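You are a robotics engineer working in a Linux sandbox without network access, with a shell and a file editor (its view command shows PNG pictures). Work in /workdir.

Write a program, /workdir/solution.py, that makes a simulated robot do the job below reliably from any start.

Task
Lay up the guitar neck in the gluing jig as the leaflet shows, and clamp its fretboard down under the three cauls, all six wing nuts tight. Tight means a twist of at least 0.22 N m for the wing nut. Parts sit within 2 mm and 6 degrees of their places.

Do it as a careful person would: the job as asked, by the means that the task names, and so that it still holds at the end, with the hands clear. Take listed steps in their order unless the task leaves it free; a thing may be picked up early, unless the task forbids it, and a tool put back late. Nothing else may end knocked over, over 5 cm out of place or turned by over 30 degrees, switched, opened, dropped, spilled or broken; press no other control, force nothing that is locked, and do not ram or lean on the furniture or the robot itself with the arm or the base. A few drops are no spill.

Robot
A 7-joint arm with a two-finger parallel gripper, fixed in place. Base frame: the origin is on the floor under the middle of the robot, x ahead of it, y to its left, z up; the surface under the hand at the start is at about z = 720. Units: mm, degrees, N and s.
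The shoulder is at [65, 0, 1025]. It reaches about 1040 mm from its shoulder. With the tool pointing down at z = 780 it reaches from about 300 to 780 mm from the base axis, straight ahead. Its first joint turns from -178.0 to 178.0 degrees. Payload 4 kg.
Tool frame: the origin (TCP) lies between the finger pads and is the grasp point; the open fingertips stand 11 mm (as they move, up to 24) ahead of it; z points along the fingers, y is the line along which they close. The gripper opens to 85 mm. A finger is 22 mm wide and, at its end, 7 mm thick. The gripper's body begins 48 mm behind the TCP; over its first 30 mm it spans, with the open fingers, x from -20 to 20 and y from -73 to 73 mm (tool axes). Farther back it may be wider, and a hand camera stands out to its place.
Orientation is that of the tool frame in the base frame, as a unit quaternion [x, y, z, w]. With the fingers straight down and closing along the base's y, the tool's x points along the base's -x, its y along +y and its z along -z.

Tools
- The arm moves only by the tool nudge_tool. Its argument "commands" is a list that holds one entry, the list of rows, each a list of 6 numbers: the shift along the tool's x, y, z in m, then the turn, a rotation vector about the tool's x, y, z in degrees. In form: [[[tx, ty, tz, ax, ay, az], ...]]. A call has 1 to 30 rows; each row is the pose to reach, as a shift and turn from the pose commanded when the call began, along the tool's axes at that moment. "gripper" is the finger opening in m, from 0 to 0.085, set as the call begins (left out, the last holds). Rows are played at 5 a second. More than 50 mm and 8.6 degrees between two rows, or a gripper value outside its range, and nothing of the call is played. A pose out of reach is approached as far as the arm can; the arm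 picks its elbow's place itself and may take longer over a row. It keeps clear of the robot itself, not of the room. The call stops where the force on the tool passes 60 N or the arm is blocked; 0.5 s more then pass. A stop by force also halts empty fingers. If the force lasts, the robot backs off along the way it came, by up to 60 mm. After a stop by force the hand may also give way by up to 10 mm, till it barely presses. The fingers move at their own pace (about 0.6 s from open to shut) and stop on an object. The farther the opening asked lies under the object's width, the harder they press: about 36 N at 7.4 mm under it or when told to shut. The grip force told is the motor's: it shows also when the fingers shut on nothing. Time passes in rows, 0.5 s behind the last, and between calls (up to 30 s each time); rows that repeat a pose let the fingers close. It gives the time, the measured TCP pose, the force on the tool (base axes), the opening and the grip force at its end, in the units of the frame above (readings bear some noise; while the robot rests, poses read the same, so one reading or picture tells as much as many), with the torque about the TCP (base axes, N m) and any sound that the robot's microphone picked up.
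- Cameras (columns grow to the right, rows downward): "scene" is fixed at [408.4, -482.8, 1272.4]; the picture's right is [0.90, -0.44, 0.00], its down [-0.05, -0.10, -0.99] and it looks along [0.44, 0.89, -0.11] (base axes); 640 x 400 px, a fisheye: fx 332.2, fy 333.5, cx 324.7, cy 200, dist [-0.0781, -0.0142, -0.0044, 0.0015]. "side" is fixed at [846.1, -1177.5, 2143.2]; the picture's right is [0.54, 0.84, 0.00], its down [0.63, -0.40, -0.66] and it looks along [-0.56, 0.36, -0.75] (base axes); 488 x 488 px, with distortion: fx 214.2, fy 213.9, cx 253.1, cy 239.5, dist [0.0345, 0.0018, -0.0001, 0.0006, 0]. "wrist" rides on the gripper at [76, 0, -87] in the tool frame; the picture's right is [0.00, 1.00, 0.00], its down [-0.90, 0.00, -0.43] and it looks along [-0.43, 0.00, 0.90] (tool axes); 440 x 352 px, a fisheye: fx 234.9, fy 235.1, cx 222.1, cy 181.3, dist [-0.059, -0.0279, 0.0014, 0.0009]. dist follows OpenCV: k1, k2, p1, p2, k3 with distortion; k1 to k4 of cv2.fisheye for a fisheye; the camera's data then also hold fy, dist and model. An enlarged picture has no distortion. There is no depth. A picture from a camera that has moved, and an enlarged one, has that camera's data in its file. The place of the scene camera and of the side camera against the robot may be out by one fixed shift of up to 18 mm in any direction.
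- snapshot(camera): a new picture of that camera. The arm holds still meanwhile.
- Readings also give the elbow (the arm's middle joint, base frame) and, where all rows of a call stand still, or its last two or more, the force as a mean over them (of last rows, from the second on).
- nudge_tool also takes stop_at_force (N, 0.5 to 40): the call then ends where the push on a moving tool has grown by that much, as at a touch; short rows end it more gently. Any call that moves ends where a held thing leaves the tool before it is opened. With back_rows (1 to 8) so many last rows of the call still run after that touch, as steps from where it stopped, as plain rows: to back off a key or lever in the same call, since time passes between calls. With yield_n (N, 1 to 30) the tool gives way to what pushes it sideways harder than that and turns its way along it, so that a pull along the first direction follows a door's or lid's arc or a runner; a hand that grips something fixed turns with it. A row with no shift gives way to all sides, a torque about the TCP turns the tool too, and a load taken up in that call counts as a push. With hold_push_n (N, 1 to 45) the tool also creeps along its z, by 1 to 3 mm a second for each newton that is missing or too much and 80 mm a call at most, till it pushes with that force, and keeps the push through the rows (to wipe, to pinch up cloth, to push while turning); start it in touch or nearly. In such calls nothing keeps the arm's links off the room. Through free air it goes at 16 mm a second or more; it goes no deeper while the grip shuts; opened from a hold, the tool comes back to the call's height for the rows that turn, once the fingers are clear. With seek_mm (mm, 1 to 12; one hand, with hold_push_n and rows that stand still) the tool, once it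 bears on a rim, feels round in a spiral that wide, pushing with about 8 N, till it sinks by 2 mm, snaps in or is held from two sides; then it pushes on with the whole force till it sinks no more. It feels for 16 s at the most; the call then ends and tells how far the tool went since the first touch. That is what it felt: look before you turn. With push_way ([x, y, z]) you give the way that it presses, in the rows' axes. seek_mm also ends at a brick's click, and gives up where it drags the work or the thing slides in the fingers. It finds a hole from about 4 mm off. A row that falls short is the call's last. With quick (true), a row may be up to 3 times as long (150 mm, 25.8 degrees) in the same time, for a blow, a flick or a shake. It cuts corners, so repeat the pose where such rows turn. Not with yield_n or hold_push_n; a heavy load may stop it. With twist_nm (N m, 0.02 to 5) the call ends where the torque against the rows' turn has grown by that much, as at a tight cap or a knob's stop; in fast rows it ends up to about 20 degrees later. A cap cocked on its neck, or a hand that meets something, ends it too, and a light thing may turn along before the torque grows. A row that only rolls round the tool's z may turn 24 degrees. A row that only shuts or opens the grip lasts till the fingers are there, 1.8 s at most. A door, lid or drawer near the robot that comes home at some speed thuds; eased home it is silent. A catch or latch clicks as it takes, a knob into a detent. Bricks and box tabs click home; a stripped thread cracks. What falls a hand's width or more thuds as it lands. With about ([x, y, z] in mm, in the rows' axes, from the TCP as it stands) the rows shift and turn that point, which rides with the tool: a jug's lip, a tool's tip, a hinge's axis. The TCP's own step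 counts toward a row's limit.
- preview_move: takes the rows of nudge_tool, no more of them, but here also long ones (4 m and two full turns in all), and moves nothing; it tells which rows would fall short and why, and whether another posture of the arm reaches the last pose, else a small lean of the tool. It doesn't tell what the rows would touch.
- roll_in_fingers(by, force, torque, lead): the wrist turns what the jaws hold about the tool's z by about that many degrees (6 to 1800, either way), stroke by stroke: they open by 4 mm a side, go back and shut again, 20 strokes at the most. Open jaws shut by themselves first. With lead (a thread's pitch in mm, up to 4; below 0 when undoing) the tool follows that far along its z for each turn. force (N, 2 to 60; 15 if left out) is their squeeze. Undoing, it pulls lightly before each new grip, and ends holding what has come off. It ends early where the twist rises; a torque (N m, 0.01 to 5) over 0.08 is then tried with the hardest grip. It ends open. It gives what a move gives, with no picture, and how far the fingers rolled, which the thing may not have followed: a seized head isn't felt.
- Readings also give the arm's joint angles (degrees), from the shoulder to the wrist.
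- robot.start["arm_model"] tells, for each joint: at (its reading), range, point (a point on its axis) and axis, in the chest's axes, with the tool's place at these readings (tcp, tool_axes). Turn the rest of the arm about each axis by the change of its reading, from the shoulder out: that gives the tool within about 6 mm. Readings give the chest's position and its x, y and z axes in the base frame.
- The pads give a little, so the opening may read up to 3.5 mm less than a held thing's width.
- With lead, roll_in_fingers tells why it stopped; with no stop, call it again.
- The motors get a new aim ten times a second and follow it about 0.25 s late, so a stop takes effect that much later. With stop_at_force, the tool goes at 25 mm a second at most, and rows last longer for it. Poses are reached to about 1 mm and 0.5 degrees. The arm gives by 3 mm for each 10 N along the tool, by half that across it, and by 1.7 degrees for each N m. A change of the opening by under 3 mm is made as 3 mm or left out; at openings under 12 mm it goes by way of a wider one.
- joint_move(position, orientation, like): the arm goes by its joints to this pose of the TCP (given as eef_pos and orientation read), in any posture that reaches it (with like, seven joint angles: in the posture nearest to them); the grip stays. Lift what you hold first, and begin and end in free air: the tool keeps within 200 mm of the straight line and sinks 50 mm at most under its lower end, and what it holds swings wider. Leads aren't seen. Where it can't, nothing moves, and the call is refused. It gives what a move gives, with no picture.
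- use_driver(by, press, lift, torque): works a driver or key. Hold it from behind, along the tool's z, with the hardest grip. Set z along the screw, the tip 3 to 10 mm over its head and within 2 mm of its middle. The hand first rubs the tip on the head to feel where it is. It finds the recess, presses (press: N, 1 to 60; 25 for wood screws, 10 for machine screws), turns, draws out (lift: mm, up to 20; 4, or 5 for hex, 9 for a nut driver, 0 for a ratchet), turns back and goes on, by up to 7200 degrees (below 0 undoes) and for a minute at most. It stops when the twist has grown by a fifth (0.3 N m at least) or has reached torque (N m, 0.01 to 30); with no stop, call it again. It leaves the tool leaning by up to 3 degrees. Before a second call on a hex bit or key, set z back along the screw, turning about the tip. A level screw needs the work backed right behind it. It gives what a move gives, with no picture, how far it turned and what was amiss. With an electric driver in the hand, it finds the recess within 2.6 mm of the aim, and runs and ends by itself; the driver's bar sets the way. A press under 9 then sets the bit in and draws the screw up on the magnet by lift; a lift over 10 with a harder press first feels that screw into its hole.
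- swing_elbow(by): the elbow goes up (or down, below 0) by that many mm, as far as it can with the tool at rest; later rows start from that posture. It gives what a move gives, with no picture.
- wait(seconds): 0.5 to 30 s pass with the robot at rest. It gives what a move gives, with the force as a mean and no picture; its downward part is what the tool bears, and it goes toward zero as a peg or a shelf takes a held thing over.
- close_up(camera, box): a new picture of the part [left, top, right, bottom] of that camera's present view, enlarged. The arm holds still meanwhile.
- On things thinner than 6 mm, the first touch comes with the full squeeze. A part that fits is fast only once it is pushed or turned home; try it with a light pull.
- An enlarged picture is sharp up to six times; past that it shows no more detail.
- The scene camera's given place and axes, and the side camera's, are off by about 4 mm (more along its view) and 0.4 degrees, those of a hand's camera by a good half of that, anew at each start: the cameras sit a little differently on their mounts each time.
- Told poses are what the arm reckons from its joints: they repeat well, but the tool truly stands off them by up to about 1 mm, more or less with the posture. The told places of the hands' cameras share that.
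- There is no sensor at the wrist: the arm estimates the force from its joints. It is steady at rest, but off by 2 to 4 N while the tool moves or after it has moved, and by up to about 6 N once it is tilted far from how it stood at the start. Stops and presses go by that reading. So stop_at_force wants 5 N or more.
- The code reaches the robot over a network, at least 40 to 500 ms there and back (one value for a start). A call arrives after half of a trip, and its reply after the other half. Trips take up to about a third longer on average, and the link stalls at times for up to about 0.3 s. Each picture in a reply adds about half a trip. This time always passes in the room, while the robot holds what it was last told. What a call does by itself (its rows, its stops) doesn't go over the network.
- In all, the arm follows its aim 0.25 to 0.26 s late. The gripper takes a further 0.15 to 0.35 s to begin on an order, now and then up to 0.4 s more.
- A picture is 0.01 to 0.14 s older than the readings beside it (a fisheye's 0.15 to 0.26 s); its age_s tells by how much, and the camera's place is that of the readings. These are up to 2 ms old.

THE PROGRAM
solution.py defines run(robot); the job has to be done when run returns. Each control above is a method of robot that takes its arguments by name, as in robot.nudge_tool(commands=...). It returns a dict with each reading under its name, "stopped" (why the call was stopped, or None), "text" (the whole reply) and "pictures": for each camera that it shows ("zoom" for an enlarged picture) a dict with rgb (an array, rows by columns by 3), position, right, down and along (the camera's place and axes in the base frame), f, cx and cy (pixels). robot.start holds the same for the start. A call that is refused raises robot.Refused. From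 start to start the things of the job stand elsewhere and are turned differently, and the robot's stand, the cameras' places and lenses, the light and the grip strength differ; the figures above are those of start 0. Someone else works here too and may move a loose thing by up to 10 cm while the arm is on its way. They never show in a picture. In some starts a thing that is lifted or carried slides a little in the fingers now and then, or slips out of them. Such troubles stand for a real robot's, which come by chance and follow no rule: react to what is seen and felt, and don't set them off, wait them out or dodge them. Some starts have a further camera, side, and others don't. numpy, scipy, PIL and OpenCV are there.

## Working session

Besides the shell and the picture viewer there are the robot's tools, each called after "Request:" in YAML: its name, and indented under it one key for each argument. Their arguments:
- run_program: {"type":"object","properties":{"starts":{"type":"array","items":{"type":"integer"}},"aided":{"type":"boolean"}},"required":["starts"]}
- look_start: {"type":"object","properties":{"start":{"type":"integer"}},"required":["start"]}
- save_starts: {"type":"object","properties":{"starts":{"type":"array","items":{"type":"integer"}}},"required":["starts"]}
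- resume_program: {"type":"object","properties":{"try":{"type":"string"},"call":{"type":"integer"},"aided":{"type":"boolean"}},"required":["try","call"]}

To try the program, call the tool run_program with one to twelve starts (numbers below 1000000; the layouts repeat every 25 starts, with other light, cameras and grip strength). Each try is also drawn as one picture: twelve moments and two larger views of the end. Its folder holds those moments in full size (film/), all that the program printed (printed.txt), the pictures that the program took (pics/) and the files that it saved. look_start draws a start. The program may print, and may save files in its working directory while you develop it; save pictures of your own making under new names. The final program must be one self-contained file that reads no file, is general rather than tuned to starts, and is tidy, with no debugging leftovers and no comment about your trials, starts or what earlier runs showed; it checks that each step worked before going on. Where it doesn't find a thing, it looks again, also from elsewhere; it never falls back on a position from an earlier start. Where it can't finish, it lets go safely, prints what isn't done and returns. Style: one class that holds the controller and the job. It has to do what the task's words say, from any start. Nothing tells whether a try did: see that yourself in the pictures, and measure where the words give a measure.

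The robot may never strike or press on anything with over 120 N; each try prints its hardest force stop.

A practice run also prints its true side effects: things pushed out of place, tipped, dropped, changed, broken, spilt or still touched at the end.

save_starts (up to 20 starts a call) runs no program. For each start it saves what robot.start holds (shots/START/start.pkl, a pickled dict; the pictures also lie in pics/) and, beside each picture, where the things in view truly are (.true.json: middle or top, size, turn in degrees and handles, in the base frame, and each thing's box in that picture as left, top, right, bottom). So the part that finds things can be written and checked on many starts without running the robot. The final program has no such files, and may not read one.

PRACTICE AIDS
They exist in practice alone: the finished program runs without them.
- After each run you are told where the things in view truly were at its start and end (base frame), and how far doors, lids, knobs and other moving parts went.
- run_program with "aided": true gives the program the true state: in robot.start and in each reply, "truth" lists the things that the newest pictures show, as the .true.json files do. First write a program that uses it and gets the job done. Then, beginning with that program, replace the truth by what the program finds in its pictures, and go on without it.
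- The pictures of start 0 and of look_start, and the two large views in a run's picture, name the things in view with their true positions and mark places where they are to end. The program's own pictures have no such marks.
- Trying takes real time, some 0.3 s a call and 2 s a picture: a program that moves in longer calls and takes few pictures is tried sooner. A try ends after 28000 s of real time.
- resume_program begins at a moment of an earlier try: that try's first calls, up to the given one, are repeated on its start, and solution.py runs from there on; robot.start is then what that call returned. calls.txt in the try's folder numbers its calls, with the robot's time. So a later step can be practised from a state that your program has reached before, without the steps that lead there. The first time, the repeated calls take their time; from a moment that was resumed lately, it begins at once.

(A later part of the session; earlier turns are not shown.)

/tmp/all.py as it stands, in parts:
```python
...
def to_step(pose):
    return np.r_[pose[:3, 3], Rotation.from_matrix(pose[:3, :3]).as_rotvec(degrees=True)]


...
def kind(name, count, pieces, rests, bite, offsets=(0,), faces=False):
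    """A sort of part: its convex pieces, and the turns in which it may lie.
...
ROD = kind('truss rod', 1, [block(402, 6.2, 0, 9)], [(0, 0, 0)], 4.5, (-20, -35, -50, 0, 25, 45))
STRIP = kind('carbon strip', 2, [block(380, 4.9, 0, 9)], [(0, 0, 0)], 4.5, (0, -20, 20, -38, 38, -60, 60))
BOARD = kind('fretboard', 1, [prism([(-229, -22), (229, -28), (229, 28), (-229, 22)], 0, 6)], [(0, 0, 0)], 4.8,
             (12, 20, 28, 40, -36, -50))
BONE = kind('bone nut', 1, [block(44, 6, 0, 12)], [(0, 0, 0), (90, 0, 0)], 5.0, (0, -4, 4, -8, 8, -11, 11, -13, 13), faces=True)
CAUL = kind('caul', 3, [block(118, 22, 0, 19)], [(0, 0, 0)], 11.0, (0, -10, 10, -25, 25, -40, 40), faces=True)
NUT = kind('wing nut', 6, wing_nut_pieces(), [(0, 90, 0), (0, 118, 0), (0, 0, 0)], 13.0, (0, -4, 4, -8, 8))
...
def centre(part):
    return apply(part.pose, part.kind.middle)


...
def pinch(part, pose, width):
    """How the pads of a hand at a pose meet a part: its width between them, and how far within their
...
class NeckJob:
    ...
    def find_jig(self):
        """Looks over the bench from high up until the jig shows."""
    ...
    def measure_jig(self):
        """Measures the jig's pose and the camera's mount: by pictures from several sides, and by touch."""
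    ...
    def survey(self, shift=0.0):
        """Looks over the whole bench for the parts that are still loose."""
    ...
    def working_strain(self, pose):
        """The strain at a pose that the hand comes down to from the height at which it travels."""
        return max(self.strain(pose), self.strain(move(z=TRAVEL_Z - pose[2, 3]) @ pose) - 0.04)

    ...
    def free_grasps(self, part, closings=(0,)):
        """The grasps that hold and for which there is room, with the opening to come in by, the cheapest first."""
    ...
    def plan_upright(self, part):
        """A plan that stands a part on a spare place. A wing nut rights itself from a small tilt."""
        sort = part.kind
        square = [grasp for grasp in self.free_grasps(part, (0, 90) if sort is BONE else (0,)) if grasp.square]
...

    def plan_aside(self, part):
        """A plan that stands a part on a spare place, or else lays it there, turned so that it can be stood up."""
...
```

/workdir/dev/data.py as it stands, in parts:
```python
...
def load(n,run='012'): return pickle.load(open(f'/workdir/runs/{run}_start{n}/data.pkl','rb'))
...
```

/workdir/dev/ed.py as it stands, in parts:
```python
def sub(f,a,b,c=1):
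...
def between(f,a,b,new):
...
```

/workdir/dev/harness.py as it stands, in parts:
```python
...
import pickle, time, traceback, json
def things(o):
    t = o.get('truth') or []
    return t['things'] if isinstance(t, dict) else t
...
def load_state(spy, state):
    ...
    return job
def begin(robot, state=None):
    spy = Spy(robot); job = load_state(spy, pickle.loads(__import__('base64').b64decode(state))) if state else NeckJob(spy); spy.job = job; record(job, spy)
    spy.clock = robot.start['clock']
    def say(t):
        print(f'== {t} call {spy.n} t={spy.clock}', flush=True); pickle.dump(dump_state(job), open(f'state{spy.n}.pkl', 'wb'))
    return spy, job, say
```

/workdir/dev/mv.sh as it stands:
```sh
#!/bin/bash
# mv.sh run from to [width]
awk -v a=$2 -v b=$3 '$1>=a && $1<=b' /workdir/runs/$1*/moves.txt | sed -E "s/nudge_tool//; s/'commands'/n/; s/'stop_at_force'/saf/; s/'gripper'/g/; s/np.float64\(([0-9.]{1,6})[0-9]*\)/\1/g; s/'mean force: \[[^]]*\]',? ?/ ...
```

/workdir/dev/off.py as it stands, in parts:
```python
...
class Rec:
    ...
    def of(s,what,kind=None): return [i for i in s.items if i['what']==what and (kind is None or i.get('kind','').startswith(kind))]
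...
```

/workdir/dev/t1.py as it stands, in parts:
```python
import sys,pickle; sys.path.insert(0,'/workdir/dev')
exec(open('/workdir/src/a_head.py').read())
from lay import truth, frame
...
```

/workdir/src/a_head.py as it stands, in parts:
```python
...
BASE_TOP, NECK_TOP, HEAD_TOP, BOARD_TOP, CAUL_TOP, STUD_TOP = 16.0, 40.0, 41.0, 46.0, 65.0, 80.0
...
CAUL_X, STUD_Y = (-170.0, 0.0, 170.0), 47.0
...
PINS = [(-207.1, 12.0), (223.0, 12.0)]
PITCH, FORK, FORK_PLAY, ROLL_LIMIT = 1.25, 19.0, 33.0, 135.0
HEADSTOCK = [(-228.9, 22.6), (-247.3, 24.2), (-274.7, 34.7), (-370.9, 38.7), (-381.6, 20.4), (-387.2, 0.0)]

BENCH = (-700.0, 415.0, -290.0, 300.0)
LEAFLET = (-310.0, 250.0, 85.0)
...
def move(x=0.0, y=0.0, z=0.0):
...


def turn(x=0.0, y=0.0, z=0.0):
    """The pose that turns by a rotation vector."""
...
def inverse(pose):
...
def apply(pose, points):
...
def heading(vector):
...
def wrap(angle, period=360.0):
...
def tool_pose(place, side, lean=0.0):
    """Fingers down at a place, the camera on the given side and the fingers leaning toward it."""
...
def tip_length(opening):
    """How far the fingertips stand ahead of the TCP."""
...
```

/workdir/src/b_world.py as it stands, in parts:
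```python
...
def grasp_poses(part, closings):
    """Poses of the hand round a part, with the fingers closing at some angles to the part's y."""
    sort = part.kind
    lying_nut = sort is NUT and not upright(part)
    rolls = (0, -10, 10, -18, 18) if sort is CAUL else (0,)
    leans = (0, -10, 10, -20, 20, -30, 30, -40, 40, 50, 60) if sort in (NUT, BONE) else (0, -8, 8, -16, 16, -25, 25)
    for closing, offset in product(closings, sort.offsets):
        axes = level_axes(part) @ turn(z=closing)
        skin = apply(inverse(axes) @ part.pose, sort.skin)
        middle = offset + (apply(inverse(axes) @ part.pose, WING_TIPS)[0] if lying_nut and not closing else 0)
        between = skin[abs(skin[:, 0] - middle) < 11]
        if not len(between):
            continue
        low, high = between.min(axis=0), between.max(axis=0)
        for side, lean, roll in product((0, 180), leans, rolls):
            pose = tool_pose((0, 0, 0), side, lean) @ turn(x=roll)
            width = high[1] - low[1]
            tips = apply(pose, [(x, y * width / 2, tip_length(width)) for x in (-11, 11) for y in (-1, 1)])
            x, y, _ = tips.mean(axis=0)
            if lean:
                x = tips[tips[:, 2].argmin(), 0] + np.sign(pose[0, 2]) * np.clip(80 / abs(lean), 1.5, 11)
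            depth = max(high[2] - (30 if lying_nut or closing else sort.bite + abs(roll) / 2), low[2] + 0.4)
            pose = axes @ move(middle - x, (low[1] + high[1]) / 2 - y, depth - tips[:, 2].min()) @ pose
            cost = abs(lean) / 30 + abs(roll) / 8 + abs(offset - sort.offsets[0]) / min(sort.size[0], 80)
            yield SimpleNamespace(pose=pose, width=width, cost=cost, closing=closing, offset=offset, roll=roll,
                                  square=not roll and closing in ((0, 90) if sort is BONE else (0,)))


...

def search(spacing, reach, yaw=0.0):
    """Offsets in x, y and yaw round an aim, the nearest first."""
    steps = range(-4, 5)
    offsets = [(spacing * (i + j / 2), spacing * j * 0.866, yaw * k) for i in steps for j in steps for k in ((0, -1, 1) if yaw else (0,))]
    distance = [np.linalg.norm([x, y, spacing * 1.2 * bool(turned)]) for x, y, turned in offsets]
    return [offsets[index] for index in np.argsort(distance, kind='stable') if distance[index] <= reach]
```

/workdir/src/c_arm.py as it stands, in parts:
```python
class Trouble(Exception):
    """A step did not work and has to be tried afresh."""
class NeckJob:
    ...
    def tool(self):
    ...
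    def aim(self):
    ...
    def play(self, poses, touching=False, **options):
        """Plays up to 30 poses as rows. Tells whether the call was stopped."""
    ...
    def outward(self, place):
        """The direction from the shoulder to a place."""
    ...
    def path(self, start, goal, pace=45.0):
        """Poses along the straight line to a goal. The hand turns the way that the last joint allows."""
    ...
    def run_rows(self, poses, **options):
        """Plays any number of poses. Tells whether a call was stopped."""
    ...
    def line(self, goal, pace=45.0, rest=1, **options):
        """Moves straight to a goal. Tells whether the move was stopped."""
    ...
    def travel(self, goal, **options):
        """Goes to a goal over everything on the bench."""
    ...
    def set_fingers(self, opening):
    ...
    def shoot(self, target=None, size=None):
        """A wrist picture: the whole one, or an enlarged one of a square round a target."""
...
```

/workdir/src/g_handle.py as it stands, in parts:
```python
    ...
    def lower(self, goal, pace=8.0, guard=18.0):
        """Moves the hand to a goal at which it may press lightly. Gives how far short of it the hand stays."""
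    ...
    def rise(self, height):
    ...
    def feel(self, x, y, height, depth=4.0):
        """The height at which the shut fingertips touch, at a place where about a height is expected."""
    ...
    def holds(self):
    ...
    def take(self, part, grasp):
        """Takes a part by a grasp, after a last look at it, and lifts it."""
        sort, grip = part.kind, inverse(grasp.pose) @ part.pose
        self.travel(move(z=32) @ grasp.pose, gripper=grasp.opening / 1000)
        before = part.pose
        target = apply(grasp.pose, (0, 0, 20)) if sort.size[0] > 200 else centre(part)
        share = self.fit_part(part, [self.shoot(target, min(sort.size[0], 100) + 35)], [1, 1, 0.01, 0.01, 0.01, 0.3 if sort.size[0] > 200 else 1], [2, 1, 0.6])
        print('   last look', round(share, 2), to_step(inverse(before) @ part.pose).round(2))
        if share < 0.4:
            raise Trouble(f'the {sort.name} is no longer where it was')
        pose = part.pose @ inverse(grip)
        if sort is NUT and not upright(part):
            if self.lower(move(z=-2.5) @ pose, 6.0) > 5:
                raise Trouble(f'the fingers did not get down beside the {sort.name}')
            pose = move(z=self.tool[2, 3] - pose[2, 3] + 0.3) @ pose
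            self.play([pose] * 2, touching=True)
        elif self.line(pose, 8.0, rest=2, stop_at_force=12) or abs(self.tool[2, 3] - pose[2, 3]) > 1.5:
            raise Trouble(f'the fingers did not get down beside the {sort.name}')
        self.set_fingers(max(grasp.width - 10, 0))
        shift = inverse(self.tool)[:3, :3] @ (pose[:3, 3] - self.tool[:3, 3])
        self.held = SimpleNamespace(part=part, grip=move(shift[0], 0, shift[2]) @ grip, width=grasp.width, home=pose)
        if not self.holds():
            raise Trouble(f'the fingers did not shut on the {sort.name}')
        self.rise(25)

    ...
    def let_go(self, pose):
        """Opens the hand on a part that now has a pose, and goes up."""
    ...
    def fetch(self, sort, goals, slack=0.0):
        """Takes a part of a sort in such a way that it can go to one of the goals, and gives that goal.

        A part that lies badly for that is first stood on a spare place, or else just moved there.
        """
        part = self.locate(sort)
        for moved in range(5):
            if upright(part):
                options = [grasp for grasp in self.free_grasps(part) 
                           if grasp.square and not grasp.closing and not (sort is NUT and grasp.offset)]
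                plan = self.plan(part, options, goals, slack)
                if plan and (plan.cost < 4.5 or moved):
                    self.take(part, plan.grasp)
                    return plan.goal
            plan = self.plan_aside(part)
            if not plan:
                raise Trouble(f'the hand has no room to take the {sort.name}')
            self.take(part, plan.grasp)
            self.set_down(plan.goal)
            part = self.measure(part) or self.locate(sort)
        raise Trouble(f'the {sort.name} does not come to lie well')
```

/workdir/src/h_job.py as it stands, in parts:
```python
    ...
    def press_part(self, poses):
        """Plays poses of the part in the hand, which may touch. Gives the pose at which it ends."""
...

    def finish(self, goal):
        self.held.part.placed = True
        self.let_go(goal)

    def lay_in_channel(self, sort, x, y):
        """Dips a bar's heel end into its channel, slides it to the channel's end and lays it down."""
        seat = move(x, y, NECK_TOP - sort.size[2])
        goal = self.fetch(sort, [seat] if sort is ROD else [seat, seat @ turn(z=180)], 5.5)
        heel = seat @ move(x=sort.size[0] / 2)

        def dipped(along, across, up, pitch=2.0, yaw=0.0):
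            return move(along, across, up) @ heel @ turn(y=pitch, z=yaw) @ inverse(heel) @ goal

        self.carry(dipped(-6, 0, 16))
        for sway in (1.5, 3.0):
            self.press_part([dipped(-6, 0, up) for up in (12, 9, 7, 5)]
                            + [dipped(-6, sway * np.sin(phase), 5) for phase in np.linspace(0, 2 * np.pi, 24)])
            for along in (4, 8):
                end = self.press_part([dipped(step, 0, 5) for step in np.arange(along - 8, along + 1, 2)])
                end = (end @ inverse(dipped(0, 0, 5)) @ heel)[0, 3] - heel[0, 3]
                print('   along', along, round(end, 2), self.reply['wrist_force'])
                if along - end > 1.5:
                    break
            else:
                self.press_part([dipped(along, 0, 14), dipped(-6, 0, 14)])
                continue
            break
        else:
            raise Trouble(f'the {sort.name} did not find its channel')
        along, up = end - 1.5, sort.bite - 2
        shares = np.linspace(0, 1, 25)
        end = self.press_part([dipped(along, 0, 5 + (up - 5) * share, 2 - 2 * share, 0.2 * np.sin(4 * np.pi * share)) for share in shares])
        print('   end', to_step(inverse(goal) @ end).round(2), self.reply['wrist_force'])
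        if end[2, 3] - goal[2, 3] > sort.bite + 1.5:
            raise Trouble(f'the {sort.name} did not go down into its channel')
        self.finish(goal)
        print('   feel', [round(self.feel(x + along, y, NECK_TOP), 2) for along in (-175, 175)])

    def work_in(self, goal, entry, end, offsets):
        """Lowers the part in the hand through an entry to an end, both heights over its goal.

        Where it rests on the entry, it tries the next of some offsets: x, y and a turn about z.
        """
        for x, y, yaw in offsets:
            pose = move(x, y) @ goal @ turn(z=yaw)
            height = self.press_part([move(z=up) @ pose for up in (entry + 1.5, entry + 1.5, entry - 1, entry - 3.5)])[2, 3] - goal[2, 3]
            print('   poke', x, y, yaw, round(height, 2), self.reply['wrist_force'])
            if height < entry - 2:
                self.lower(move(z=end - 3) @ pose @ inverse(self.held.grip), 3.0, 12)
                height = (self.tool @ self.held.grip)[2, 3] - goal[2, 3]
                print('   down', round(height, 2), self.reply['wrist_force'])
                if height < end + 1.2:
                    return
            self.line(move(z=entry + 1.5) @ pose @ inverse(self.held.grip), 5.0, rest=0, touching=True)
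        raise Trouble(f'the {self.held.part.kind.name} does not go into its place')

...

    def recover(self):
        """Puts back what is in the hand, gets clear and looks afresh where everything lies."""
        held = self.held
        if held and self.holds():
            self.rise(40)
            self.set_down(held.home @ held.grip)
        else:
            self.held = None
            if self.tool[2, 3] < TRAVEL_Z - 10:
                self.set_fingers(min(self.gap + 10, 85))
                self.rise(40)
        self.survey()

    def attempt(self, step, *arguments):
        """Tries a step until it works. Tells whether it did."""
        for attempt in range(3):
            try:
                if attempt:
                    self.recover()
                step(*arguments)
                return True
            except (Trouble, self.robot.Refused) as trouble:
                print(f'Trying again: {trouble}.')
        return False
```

Request:
resume_program:
  try: "021_start3"
  call: 488
  aided: true

```text
start 3: the program ran to its end; ended at 1249 s after 76 calls; force stops 0; side effects: neck wing5 is still touched; picture: runs/023_start3/film.png
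truly, at the start (base frame, mm): truss rod middle [477.0, 180.0, 733.0], turned -90.0 degrees; carbon strip middle [511.0, 180.0, 733.0], turned -90.0 degrees; carbon strip middle [545.0, 180.0, 733.0], turned -90.0 degrees; slotted fretboard middle [421.0, 180.0, 731.0], turned -90.0 degrees; bone nut middle [579.0, -186.0, 726.0], turned 22.0 degrees; cork-faced caul middle [473.0, -111.0, 729.0], turned -73.0 degrees; cork-faced caul middle [385.0, -151.0, 729.0], turned 1.0 degrees; cork-faced caul middle [487.0, -247.0, 729.0], turned 59.0 degrees; wing nut middle [559.0, 503.0, 727.0], turned 33.0 degrees; wing nut middle [402.0, 505.0, 729.0], turned -138.0 degrees; wing nut middle [625.0, 594.0, 727.0], turned 105.0 degrees; wing nut middle [418.0, 439.0, 726.0], turned -33.0 degrees; wing nut middle [537.0, 423.0, 727.0], turned 47.0 degrees; wing nut middle [553.0, 627.0, 727.0], turned -63.0 degrees
truly, at the end (base frame, mm): slotted fretboard middle [641.0, 96.0, 763.0], turned -90.0 degrees; bone nut middle [641.0, 330.0, 763.0], turned 90.0 degrees; cork-faced caul middle [642.0, 105.0, 775.0], turned -90.0 degrees; cork-faced caul middle [640.0, -65.0, 775.0], turned 90.0 degrees; cork-faced caul middle [641.0, 275.0, 775.0], turned 90.0 degrees; wing nut middle [559.0, 503.0, 727.0], turned 33.0 degrees; wing nut middle [402.0, 505.0, 729.0], turned -138.0 degrees; wing nut middle [625.0, 594.0, 727.0], turned 105.0 degrees; wing nut middle [688.0, -65.0, 795.0], turned -34.0 degrees; wing nut middle [548.0, 417.0, 727.0], turned -26.0 degrees; wing nut middle [594.0, -65.0, 795.0], turned -77.0 degrees; leaflet middle [866.0, 191.0, 853.0], turned -96.0 degrees
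   stroke -129 -20 True [-0.33, 0.05, 0.19] [0.7, 0.8, 0.5]
0.2 76 -43 [('caul', 0, [766.0, 785.0]), (-42, 785.0)] []
   stroke -106 46 True [-0.19, -0.06, 0.22] [0.1, 0.9, 2.0]
0.2 119 70 [('caul', 0, [766.0, 785.0]), (72, 785.0)] []
   stroke -53 -13 True [-0.19, 0.0, 0.59] [1.5, 1.0, 2.2]
0.3 6 -50 [('caul', 0, [766.0, 785.0]), (-46, 785.0)] []
   stroke 13 50 True [-0.24, -0.02, 0.63] [2.1, 0.7, 1.3]
0.3 4 66 [('caul', 0, [766.0, 785.0]), (64, 785.0)] []
   stroke -46 -9 True [0.11, -0.02, 0.5] [1.0, -2.0, 1.9]
0.45 4 -54 [('caul', 0, [766.0, 785.0]), (-51, 785.0)] []
   stroke 17 63 True [-0.14, 0.15, 0.43] [4.3, -0.4, 2.3]
0.45 13 53 [('caul', 0, [766.0, 785.0]), (56, 785.0)] []
   stroke -42 1 True [-0.05, 0.08, 0.52] [3.7, 0.0, 2.5]
0.7 10 -64 [('caul', 0, [766.0, 785.0]), (-59, 785.0)] []
   stroke 30 75 True [-0.21, -0.19, 0.58] [1.0, 0.7, 1.2]
0.7 12 41 [('caul', 0, [766.0, 785.0]), (48, 785.0)] []
   stroke -32 13 True [-0.01, 0.08, 0.91] [2.4, -0.8, 1.0]
1.0 11 -76 [('caul', 0, [766.0, 785.0]), (-68, 785.0)] []
   stroke 42 85 True [0.09, 0.39, 0.58] [2.8, -0.8, 2.6]
1.0 10 31 [('caul', 0, [766.0, 785.0]), (38, 785.0)] []
   stroke -20 35 True [-0.45, -0.02, 0.94] [1.2, 0.3, 1.7]
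1.5 22 82 [('caul', 0, [766.0, 785.0]), (-89, 785.0)] []
   stroke -128 -68 True [0.13, 0.05, 1.05] [0.2, -0.2, 2.0]
1.5 27 4 [('caul', 0, [766.0, 785.0]), (14, 785.0)] []
   stroke 2 74 True [-0.11, -0.04, 1.01] [2.2, 2.1, 1.2]
2.2 39 43 [('caul', 0, [766.0, 785.0]), (56, 785.0)] []
Traceback (most recent call last):
  File "solution.py", line 1463, in run
    turned,st=job.stroke(nut,120,twist,pace=4 if 0 else 6)
              ~~~~~~~~~~^^^^^^^^^^^^^^^^^^^^^^^^^^^^^^^^^^
  File "solution.py", line 1346, in stroke
    raise Trouble('the fingers did not get astride the wing nut')
<run_path>.Trouble: the fingers did not get astride the wing nut
```

```bash
cd /workdir; dev/mv.sh 023 1 14 330;  dev/mv.sh 023 64 76 330
```

```text
1 1086.3  {n: 26,g: 0.019} p [170.3,47.1,113.1] F [1.1,0.5,1.5] T [-0.23,0.11,0.09] gap 18.8 0.0 [1,55,17,60,-15,67,77]
2 1088.2  {n: 6,saf: 10.0} p [170.1,47.0,92.4] F [1.5,-1.1,2.5] T [0.0,0.14,0.16] gap 18.8 0.0 [1,56,16,61,-15,65,78]
3 1094.6  {n: 27,'twist_nm': 0.2} p [169.3,47.7,92.6] F [1.3,0.2,2.1] T [-0.17,0.03,0.13] gap 19.2 0.9 [13,62,47,62,-43,72,-60]
4 1096.1  {n: 4} p [169.9,47.0,114.3] F [-0.2,-2.2,0.5] T [0.09,-0.13,0.05] gap 18.8 0.1 [13,60,47,60,-41,74,-53]
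5 1099.8  {n: 11} p [170.0,46.9,113.5] F [-0.8,0.7,2.3] T [-0.24,-0.13,0.15] gap 18.8 0.0 [-26,66,-58,58,52,78,103]
6 1101.7  {n: 6,saf: 10.0} p [169.7,47.0,92.2] F [0.5,-0.1,2.1] T [0.03,-0.05,0.19] gap 18.8 0.0 [-26,67,-57,59,52,76,102]
7 1106.3  {n: 27,'twist_nm': 0.2} p [170.2,47.2,92.5] F [0.7,0.8,0.5] T [-0.33,0.05,0.19] gap 19.2 0.7 [-21,61,-37,59,34,69,1] stopped in row 20: the torque grew by the amount asked; the commanded pose is now the measured one ['stopped in row 20: the torque grew by the amount asked; the commanded pose is now the measured one']
8 1107.6  {n: 3} p [169.9,47.2,113.7] F [1.2,-0.1,1.3] T [-0.1,0.1,0.07] gap 18.8 0.0 [-21,60,-39,58,35,72,9]
9 snapshot {'camera': 'wrist'}
10 1111.3  {n: 14,g: 0.019} p [169.6,-46.9,113.5] F [-0.9,-0.5,2.2] T [0.13,-0.23,0.12] gap 18.8 0.0 [-35,56,-56,83,49,67,70]
11 1113.6 swing_elbow {'by': 200} p [169.5,-46.6,113.4] F [-0.8,-0.6,1.3] T [0.03,-0.17,0.03] gap 18.8 0.0 [-16,44,-16,84,14,54,95] None ['out of reach,approached as far as the arm can: row 1']
12 1115.4  {n: 6,saf: 10.0} p [170.6,-47.2,91.7] F [1.4,-0.1,4.0] T [-0.07,0.02,0.29] gap 18.8 0.0 [-16,46,-15,85,14,51,95]
13 1121.6  {n: 27,'twist_nm': 0.2} p [170.7,-46.8,91.9] F [0.1,0.9,2.0] T [-0.19,-0.06,0.22] gap 26.8 0.0 [7,46,24,86,-22,52,-28] stopped in row 27: the torque grew by the amount asked; the commanded pose is now the measured one ['stopped in row 27: the torque grew by the amount asked; the commanded pose is now the measured one'
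14 1122.8  {n: 3} p [169.0,-46.0,114.1] F [0.5,-0.1,0.1] T [-0.01,0.14,0.11] gap 19.2 0.1 [6,44,23,85,-20,55,-23]
64 1218.6  {n: 3} p [169.8,-47.3,113.1] F [-0.1,-0.1,2.7] T [-0.13,-0.18,0.07] gap 19.2 0.1 [-14,44,-12,84,10,53,67] stopped in row 3: the held thing left the tool; the commanded pose is now the measured one ['stopped in row 3: the held thing left the tool; the commanded pose is now the measured one']
65 snapshot {'camera': 'wrist'}
66 1222.2  {n: 14,g: 0.019} p [170.4,47.1,112.9] F [1.7,1.3,0.5] T [-0.39,0.23,0.13] gap 19.2 0.0 [-3,54,7,60,-6,66,2]
67 1224.1  {n: 6,saf: 10.0} p [170.6,47.1,92.0] F [1.9,-0.8,2.2] T [0.1,0.19,0.29] gap 19.2 0.1 [-3,56,7,60,-6,64,2]
68 1229.1  {n: 24,'twist_nm': 2.2} p [169.8,48.1,91.6] F [2.2,2.1,1.2] T [-0.11,-0.04,1.01] gap 26.4 28.1 [4,57,23,61,-21,66,-62] stopped in row 15: the torque grew by the amount asked; the commanded pose is now the measured one ['stopped in row 15: the torque grew by the amount asked; the commanded pose is now the measured one'
69 1230.8  {n: 3} p [170.3,45.7,112.9] F [1.3,-0.7,1.3] T [0.0,-0.1,0.14] gap 19.6 0.4 [3,55,22,61,-19,67,-57] stopped in row 3: the held thing left the tool; the commanded pose is now the measured one ['stopped in row 3: the held thing left the tool; the commanded pose is now the measured one']
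70 snapshot {'camera': 'wrist'}
71 1236.7  {n: 25,g: 0.019} p [169.8,-47.1,112.4] F [0.2,0.4,1.4] T [-0.29,-0.07,0.16] gap 19.2 0.0 [-18,45,-20,84,17,54,88]
72 1238.5  {n: 6,saf: 10.0} p [169.8,-47.4,92.9] F [1.9,0.2,2.6] T [-0.16,0.25,0.26] gap 19.2 0.1 [-18,47,-19,85,18,52,87]
73 1244.9  {n: 27,'twist_nm': 2.2} p [187.3,-26.7,95.1] F [25.8,-15.2,-5.4] T [-0.67,-0.1,0.35] gap 18.8 0.1 [5,46,22,85,-20,49,-36]
74 1246.2  {n: 3} p [169.9,-47.5,112.9] F [1.5,0.4,1.3] T [-0.14,0.11,0.08] gap 19.6 0.1 [5,44,20,85,-17,54,-31]
75 1247.4  {n: 3} p [169.7,-47.1,112.9] F [0.4,-0.1,1.0] T [-0.08,0.07,0.16] gap 19.2 0.1 [1,43,14,85,-12,53,-10]
76 1248.7  {n: 6,saf: 10.0} p [169.7,-46.4,109.5] F [1.0,0.7,2.7] T [-0.18,0.07,0.19] gap 19.6 0.1 [1,44,14,85,-12,53,-10] stopped in row 3: the force on the tool changed by as much as was asked; the commanded pose now lies on the row's line,as far along as the tool got ["stopped in row 3: the force on the tool changed by as muc
```

```bash
cd /workdir; grep twist runs/023*/moves.txt | sed -E "s/nudge_tool \{'commands': [0-9]+, 'twist_nm'://; s/\[-?[0-9]+, -?[0-9]+, -?[0-9]+, -?[0-9]+.*\] (stopped in row [0-9]+|None).*/\1/" | cut -c1-150; grep -il "crack\|sound\|click" runs/023*/moves.txt runs/023*/printed.txt
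```

```text
3 1094.6  0.2} p [169.3, 47.7, 92.6] F [1.3, 0.2, 2.1] T [-0.17, 0.03, 0.13] gap 19.2 0.9 None
7 1106.3  0.2} p [170.2, 47.2, 92.5] F [0.7, 0.8, 0.5] T [-0.33, 0.05, 0.19] gap 19.2 0.7 stopped in row 20
13 1121.6  0.2} p [170.7, -46.8, 91.9] F [0.1, 0.9, 2.0] T [-0.19, -0.06, 0.22] gap 26.8 0.0 stopped in row 27
18 1130.9  0.3} p [169.5, 47.8, 92.6] F [1.5, 1.0, 2.2] T [-0.19, 0.0, 0.59] gap 20.7 14.5 stopped in row 9
23 1138.9  0.3} p [169.7, -46.3, 92.3] F [2.1, 0.7, 1.3] T [-0.24, -0.02, 0.63] gap 19.6 19.4 stopped in row 8
28 1148.1  0.45} p [169.5, 47.9, 91.8] F [1.0, -2.0, 1.9] T [0.11, -0.02, 0.5] gap 19.9 8.0 stopped in row 8
33 1156.1  0.45} p [169.8, -46.2, 92.1] F [4.3, -0.4, 2.3] T [-0.14, 0.15, 0.43] gap 19.6 11.4 stopped in row 10
38 1165.5  0.7} p [169.5, 47.8, 92.8] F [3.7, 0.0, 2.5] T [-0.05, 0.08, 0.52] gap 21.3 9.4 stopped in row 10
43 1173.9  0.7} p [169.3, -46.0, 92.7] F [1.0, 0.7, 1.2] T [-0.21, -0.19, 0.58] gap 22.4 14.1 stopped in row 9
48 1183.8  1.0} p [169.6, 47.8, 92.8] F [2.4, -0.8, 1.0] T [-0.01, 0.08, 0.91] gap 22.8 21.4 stopped in row 9
53 1192.1  1.0} p [169.0, -46.6, 91.9] F [2.8, -0.8, 2.6] T [0.09, 0.39, 0.58] gap 22.4 13.9 stopped in row 9
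58 1203.6  1.5} p [169.8, 47.5, 92.9] F [1.2, 0.3, 1.7] T [-0.45, -0.02, 0.94] gap 23.6 25.0 stopped in row 11
63 1217.0  1.5} p [168.8, -46.1, 92.2] F [0.2, -0.2, 2.0] T [0.13, 0.05, 1.05] gap 23.9 26.5 stopped in row 12
68 1229.1  2.2} p [169.8, 48.1, 91.6] F [2.2, 2.1, 1.2] T [-0.11, -0.04, 1.01] gap 26.4 28.1 stopped in row 15
73 1244.9  2.2} p [187.3, -26.7, 95.1] F [25.8, -15.2, -5.4] T [-0.67, -0.1, 0.35] gap 18.8 0.1 None
```

```bash
cd /workdir; cat > dev/t17.py <<'E'
exec(open('/workdir/dev/off.py').read())
exec(open('/workdir/dev/harness.py').read())
st=pickle.load(open('/workdir/runs/015_start3/state315.pkl','rb'))
j=load_state(SimpleNamespace(start=pickle.load(open('/workdir/shots/3/start.pkl','rb'))),st); j.held=None
r=Rec('021'); i=r.of('fit')[0]; print(i['call'])
p=min([q for q in j.parts if q.kind is NUT],key=lambda q:np.linalg.norm(centre(q)[:2]-[-317.7,-104.4])); p.pose=i['result']
print(to_step(p.pose), [centre(q) for q in j.parts if q.kind is NUT])
pl=j.plan_upright(p); print(pl and (pl.cost,pl.grasp.closing,pl.grasp.width,pl.grasp.cost))
pl=j.plan_aside(p); g=pl.grasp; print(pl.cost,g.closing,g.offset,g.width,g.opening,pinch(p,g.pose,g.width))
for g in j.free_grasps(p,range(0,180,15))[:14]: print(round(g.cost,2),g.closing,g.offset,round(g.width,1),np.degrees(np.arccos(-g.pose[2,2])).round(),np.round(pinch(p,g.pose,g.width),1))
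E
python3 dev/t17.py
```

```text
47
[-324.6  -111.86    7.15  -39.26   83.     34.64] [array([-399.  ,  -81.  ,    7.25]), array([-523.  ,  -88.  ,    7.25]), array([-400.  , -239.  ,    7.25]), array([-317.84, -104.49,    7.15]), array([-489.  ,  -16.  ,    7.25]), array([-126.09, -131.58,   10.  ])]
None
0.851982825127512 45 0 31.458260457312644 45.45826045731265 (np.float64(31.458260457312644), np.float64(7.372113121420375))
0.39 45 0 31.5 0.0 [31.5  7.4]
0.42 15 0 37.4 0.0 [37.4  6.7]
0.42 15 0 37.4 0.0 [37.4  6.7]
0.62 30 0 35.0 0.0 [35.   5.9]
0.67 60 -4 28.5 0.0 [28.5  7. ]
0.68 15 4 37.4 0.0 [37.4  7.3]
0.68 15 4 37.4 0.0 [37.4  7.3]
0.7 30 0 35.0 0.0 [35.   5.9]
0.7 45 0 31.5 10.0 [31.5  5.6]
0.71 30 0 35.0 10.0 [35.   5.5]
0.73 30 4 35.0 0.0 [35.   6.2]
0.76 30 0 35.0 10.0 [35.   5.5]
0.76 45 0 31.5 0.0 [31.5  7.4]
0.77 15 0 37.4 10.0 [37.4  5.1]
```

```bash
cd /workdir; python3 - <<'E'
import sys; sys.path.insert(0,'dev')
from ed import *
sub('a_head.py',"PITCH, FORK, FORK_PLAY, ROLL_LIMIT = 1.25, 19.0, 33.0, 135.0\n","")
sub('a_head.py',"BENCH = (","""# The wing nuts: the height of a nut's foot where the thread begins, the fingers' opening astride its wings,
# and the twists in N m at which running down and tightening end.
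THREAD_TOP, PITCH, FORK, ROLL_LIMIT = 72.4, 1.25, 19.0, 135.0
RUNNING_TWIST, TIGHT_TWIST = 0.35, 0.6

BENCH = (""")
sub('b_world.py',"/ min(sort.size[0], 80)\n","/ min(sort.size[0], 80) + bool(closing % 90)\n")
sub('b_world.py',"def search(",'''def fork_play(opening):
    """How far fingers astride a wing nut turn before they meet its wings."""
    return heading((11, opening / 2)) - 7.5


def search(''')
between('g_handle.py',"        self.set_fingers(max(grasp.width - 10","        if not self.holds():",'''        self.set_fingers(max(grasp.width - 10, 0) if grasp.square else 0)
        shift = inverse(self.tool)[:3, :3] @ (pose[:3, 3] - self.tool[:3, 3])
        self.held = SimpleNamespace(part=part, grip=move(shift[0], 0, shift[2]) @ grip, home=pose,
                                    width=grasp.width if grasp.square else max(self.gap, 2))
''')
sub('g_handle.py',"        before = part.pose\n","")
between('g_handle.py',"        print('   last look'","        if share < 0.4","")
between('h_job.py',"    def finish(","    def work_in(",'''    def finish(self, goal):
        """Lets go of a part in its place, and gives the part."""
        part = self.held.part
        part.placed = True
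        self.let_go(goal)
        return part

    def check_top(self, part, places, top):
        """Feels whether a part's top is as low as it should be."""
        heights = [self.feel(x, y, top) for x, y in places]
        print('   feel', np.round(heights, 1))
        if max(abs(height - top) for height in heights) > 1.3:
            part.placed = False
            raise Trouble(f'the {part.kind.name} does not sit in its place')

    def lay_in_channel(self, sort, x, y):
        """Dips a bar's heel end into its channel, slides it to the channel's end and lays it down."""
        seat = move(x, y, NECK_TOP - sort.size[2])
        goal = self.fetch(sort, [seat] if sort is ROD else [seat, seat @ turn(z=180)], 5.5)
        heel = seat @ move(x=sort.size[0] / 2)
        lever = heel[0, 3] - apply(goal @ inverse(self.held.grip), (0, 0, 20))[0]
        shares = np.linspace(0, 1, 27)

        def dipped(along, across, up, pitch=3.0, yaw=0.0):
            return move(along, across, up) @ heel @ turn(y=pitch, z=yaw) @ inverse(heel) @ goal

        def find_end(up):
            """Where the heel end is held back as it slides along; None if it meets nothing."""
            for along in (4, 8):
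                reached = self.press_part([dipped(step, 0, up) for step in np.arange(along - 8, along + 1, 2)])
                end = (reached @ inverse(dipped(0, 0, up)) @ heel)[0, 3] - heel[0, 3]
                print('   along', along, round(end, 2))
                if along - end > 1.5:
                    return end
            self.press_part([dipped(step, 0, up) for step in (4, -1, -6)])
            return None

        self.carry(dipped(-6, 0, 13))
        for sway, up in ((1.5, 4), (3.0, 0)):
            self.press_part([dipped(-6, sway * np.sin(3 * np.pi * share), up + 4 - 4 * share) for share in shares])
            if (end := find_end(up)) is not None:
                break
        else:
            raise Trouble(f'the {sort.name} did not find its channel')
        middle = sort.bite - 0.5
        steps = [(np.interp(share, (0, 0.35, 1), (up + lever * np.radians(3), middle, middle)),
                  np.interp(share, (0.35, 1), (3, 1.2)), 0.2 * np.sin(4 * np.pi * share)) for share in shares]
        self.press_part([dipped(end - 1.2, 0, height - lever * np.radians(pitch), pitch, yaw) for height, pitch, yaw in steps])
        print('   short', round(self.tool[2, 3] - self.aim[2, 3], 2))
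        if self.tool[2, 3] - self.aim[2, 3] > 3.5:
            raise Trouble(f'the {sort.name} did not go down into its channel')
        self.check_top(self.finish(goal), [(x - 175, y), (x + 175, y)], NECK_TOP)

''')
sub('h_job.py',"            print('   poke', x, y, yaw, round(height, 2), self.reply['wrist_force'])\n","            if height > entry - 2: print('   poke', x, y, yaw, round(height, 2))\n")
sub('h_job.py',"                print('   down', round(height, 2), self.reply['wrist_force'])\n","                if abs(height - end) > 0.8: print('   down', round(height, 2))\n")
between('h_job.py',"        self.finish(goal)\n        print('   feel', [round(self.feel(x, 0, BOARD","    def recover(",'''        self.check_top(self.finish(goal), [(-195, 0), (210, 0)], BOARD_TOP)

    def stand_bone(self):
        goal = self.fetch(BONE, [move(-224.8, 0, 36.5) @ turn(z=yaw) for yaw in (90, -90)], 5.0)
        self.carry(move(z=18) @ goal)
        self.work_in(goal, 9.5, 2, [(x, 0, 0) for x in (0, -0.7, 0.7, -1.4, 1.4, -2.1, 2.1)])
        bone = self.finish(goal)
        self.square_up(bone)
        self.check_top(bone, [(-227, 0)], 48.7)

    def square_up(self, bone):
        """Centres the bone nut in its slot by shutting the fingers on its ends."""
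        for grasp in self.free_grasps(bone, (90,))[:1]:
            self.travel(move(z=20) @ grasp.pose, gripper=0.06)
            if self.lower(grasp.pose, guard=10.0) < 2:
                self.set_fingers(bone.kind.size[0] - 3)
                print('   squared', self.gap, self.reply['grip_force'], grasp.pose[:3, 3].round(1))
                self.set_fingers(55)
            self.rise(25)

    def lay_caul(self, x):
        goal = self.fetch(CAUL, [move(x, 0, BOARD_TOP) @ turn(z=yaw) for yaw in (90, -90)])
        self.carry(move(z=44) @ goal)
        self.work_in(goal, STUD_TOP - BOARD_TOP, 0, search(1.8, 4, 2.0))
        self.finish(goal)

''')
s=open('src/h_job.py').read(); i=s.index('    def recover('); tail=s[i:]; open('src/h_job.py','w').write(s[:i])
open('src/j_work.py','w').write('''    # ------------------------------------------------------------------ the whole job

'''+tail.rstrip()+'''

    def measure_up(self):
        self.find_jig()
        self.measure_jig()
        self.survey()

    def steps(self):
        """The leaflet's steps, in their order."""
        steps = [('the truss rod', self.lay_in_channel, ROD, 5.7, 0)]
        steps += [('a carbon strip', self.lay_in_channel, STRIP, 10, y) for y in (14, -14)]
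        steps += [('the fretboard', self.lay_board), ('the bone nut', self.stand_bone)]
        steps += [('a caul', self.lay_caul, x) for x in CAUL_X]
        for x in CAUL_X:
            steps += [('a wing nut', self.fit_nut, (x, y)) for y in (STUD_Y, -STUD_Y)]
            steps += [('tightening a pair of wing nuts', self.tighten, x)]
        return steps + [('checking a pair of wing nuts', self.tighten, x) for x in CAUL_X]
''')
open('src/i_nuts.py','w').write('''    # ------------------------------------------------------------------ the wing nuts

    def nut_on(self, stud):
        return next((part for part in self.placed if part.kind is NUT and np.allclose(part.pose[:2, 3], stud)), None)

    def over_stud(self, stud, height, opening):
        """The hand on a stud's axis, leaning as far as its reach asks, with the fingertips' middle at a height."""
        for lean in range(0, 33, 2):
            pose = move(*stud, height + 5) @ tool_pose((0, 0, 0), self.outward(stud), lean) @ move(z=5 - tip_length(opening))
            if self.working_strain(pose) < 0.93:
                break
        return pose

    def wing_roll(self, nut):
        """The hand's roll at which a nut's wings lie between the fingers, with the most room to turn on."""
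        roll = self.outward(nut.pose[:2, 3]) - heading(nut.pose[:3, 1])
        return (roll + ROLL_LIMIT) % 180 - ROLL_LIMIT

    def straddle(self, nut):
        """Sets the fingers astride a nut's wings. Gives the hand's pose without its roll, and that roll."""
        stud = nut.pose[:2, 3]
        base = self.over_stud(stud, nut.pose[2, 3] + 2, FORK)
        droop = np.hypot(11, FORK / 2 + 7.5) * np.linalg.norm(base[:2, 2])
        base = self.over_stud(stud, max(nut.pose[2, 3] + 2, CAUL_TOP + 2.5 + droop), FORK)
        over = move(z=nut.pose[2, 3] + 24 + droop - apply(base, (0, 0, tip_length(FORK)))[2]) @ base
        for _ in range(3):
            roll = self.wing_roll(nut)
            if np.linalg.norm((self.aim - base)[:3, 3]) < 5 and abs(self.gap - FORK) < 10:
                last = to_step(inverse(base) @ self.aim)[5] - 8
                swing = [over @ turn(z=angle) for angle in np.linspace(last, roll, int(abs(last - roll) / 22) + 2)]
                poses = self.path(self.aim, base @ turn(z=last)) + self.path(base @ turn(z=last), swing[0], 14) + swing
            else:
                self.travel(over @ turn(z=roll), gripper=FORK / 1000)
                poses = [over @ turn(z=roll)]
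            self.run_rows(poses + self.path(poses[-1], base @ turn(z=roll), 8) + [base @ turn(z=roll)], gripper=FORK / 1000)
            if np.linalg.norm((self.tool - base)[:3, 3]) < 3:
                return base, roll
            print('   not astride', to_step(inverse(base) @ self.tool).round(1))
            self.rise(25)
            nut.pose = nut.pose @ turn(z=60)
        raise Trouble('the fingers did not get astride a wing nut')

    def stroke(self, nut, angle, twist, pace):
        """Turns a nut on by an angle at most. Gives how far it went, and whether the twist ended the stroke."""
        base, first = self.straddle(nut)
        last = min(first + fork_play(FORK) + angle, ROLL_LIMIT)
        rolls = np.r_[np.linspace(first, last, min(int((last - first) / pace) + 2, 29))[1:], last]
        stopped = self.play([base @ turn(z=roll) for roll in rolls], touching=True, twist_nm=twist)
        reached = to_step(inverse(base) @ self.tool)
        turned = reached[5] - first - fork_play(self.gap)
        nut.pose = move(z=-turned * PITCH / 360) @ nut.pose @ turn(z=-turned)
        if stopped or np.linalg.norm(reached[:3]) > 3:
            print('   stroke', round(turned), stopped, self.reply['ft_torque'][2], self.gap, self.reply['grip_force'], reached[:3].round(1), round(nut.pose[2, 3], 1))
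        if np.linalg.norm(reached[:3]) > 8:
            raise Trouble('the fingers slid off a wing nut')
        return turned, stopped and 'torque' in self.reply['stopped']

    def leave_nut(self):
        self.line(self.aim @ turn(z=-8), touching=True)
        self.rise(25)

    def run_down(self, nut, angle):
        """Turns a nut by an angle, or until it seats."""
        while angle > 5:
            turned, seated = self.stroke(nut, angle, RUNNING_TWIST, 22.0)
            angle = 0 if seated else angle - max(turned, 10)
        self.leave_nut()

    def feel_nut(self, nut):
        """The height of a nut's foot, from a touch on the tops of its wings."""
        stud, roll = nut.pose[:2, 3], wrap(self.wing_roll(nut) + 90, 180)
        pose = self.over_stud(stud, nut.pose[2, 3] + 20, 23) @ turn(z=roll)
        self.travel(move(z=16) @ pose, gripper=0.023)
        self.lower(move(z=-4) @ pose, 4.0)
        tips = self.tool @ move(z=tip_length(23))
        peaks = apply(nut.pose, [(0, -15.4, 0), (0, 15.4, 0)])[:, :2]
        touched = tips[2, 3] - ((peaks - tips[:2, 3]) @ tips[:2, 2] / tips[2, 2]).max()
        missed = self.tool[2, 3] - self.aim[2, 3] < 1.2
        self.rise(20)
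        print('   nut height', round(touched - 20, 1), 'reckoned', round(nut.pose[2, 3], 1), 'lean', round(np.degrees(np.arccos(-pose[2, 2]))), 'MISSED' * int(missed))
        return None if missed else touched - 20

    def fit_nut(self, stud):
        """Sets a wing nut on a stud and runs it down to just over the caul."""
        nut = self.nut_on(stud)
        if not nut:
            goal = self.fetch(NUT, [move(*stud, THREAD_TOP) @ turn(z=yaw) for yaw in range(0, 360, 15)])
            self.carry(move(z=16) @ goal)
            self.work_in(goal, STUD_TOP - THREAD_TOP, 0, search(1.4, 4))
            nut = self.finish(goal)
        angle = max(nut.pose[2, 3] - CAUL_TOP - 2, 0) / PITCH * 360
        self.run_down(nut, angle + (90 - self.wing_roll(nut) - angle) % 180)
        height = self.feel_nut(nut)
        if height is None:
            nut.placed = False
            raise Trouble('the wing nut is not on its stud')
        nut.pose[2, 3] = height
        if height > CAUL_TOP + 4:
            raise Trouble('the wing nut has not run down its thread')
        self.run_down(nut, (height - CAUL_TOP - 0.3) / PITCH * 360)

    def tighten(self, x):
        """Tightens a caul's two nuts by turns, until neither gives any more."""
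        nuts = [self.nut_on((x, y)) for y in (-STUD_Y, STUD_Y)]
        firm = 0
        for nut in nuts * 12:
            turned, stopped = self.stroke(nut, 100, TIGHT_TWIST, 6.0)
            self.leave_nut()
            firm = firm + 1 if stopped and turned < 15 else 0
            if firm == 2 and max(abs(nut.pose[2, 3] - CAUL_TOP) for nut in nuts) < 1.8:
                return
        raise Trouble('a wing nut does not get tight on its caul')

''')
sub('j_work.py','range(3)','range(5)')
E
cat > dev/exp_a.py <<'E'
def watch(job, spy):
    carry=job.carry
    def c(pose):
        carry(pose); job.shoot(apply(job.tool,(10,0,20)),130); K=job.held.part.kind
        p=SimpleNamespace(kind=K,pose=job.tool@job.held.grip); c0=centre(p)
        T=[(apply(inverse(job.frame),t['centre']),t) for t in spy.truth if t['name'].endswith(K.name)]
        if T:
            c1,t=min(T,key=lambda q:np.linalg.norm(q[0]-c0)); d=c1-c0-[0,0,0.5]+(apply(p.pose,(9,0,0))-p.pose[:3,3] if K is ROD else 0)
            tilt=t['tilt']-np.degrees(np.arccos(min(p.pose[2,2],1)))
            if abs(d).max()>2.2 or abs(tilt)>(6 if K is NUT else 2): print(f'  [{spy.n}] INHAND',K.name,d.round(1),'tilt',round(tilt))
    job.carry=c
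def run(robot):
    spy, job, say = begin(robot); watch(job, spy); times=[]
    try:
        job.measure_up(); say('survey')
        for name,*step in job.steps():
            ok = job.attempt(*step); say(step[0].__name__)
            if not ok: print('FAILED', name); break
        else: job.rise(60); job.shoot(); print('DONE')
    except Exception: traceback.print_exc(file=__import__('sys').stdout)
    t=open('log.txt').read()
E
python3 - <<'E'
s=open('/workdir/dev/harness.py').read()
if 'real_print' not in s:
    s=s.replace("def things(o):","""real_print = print; LOG = open('log.txt', 'w'); SPY = []
def print(*a, **k):
    if 'file' in k: return real_print(*a, **k)
    real_print(*a, file=LOG, flush=True); t = ' '.join(map(str, a))
    if any(w in t for w in ('Trying', 'FAILED', 'DONE', 'INHAND', 'Not done')): real_print(f'[{SPY[0].n if SPY else 0}]', t.replace('Trying again: ', ''))
def things(o):""").replace("    spy.clock = robot.start['clock']","    spy.clock = robot.start['clock']; SPY.append(spy)")
    open('/workdir/dev/harness.py','w').write(s)
E
sed -i "/t=open('log.txt')/d" dev/exp_a.py; dev/build.sh exp_a
```

```text
1568 solution.py
```

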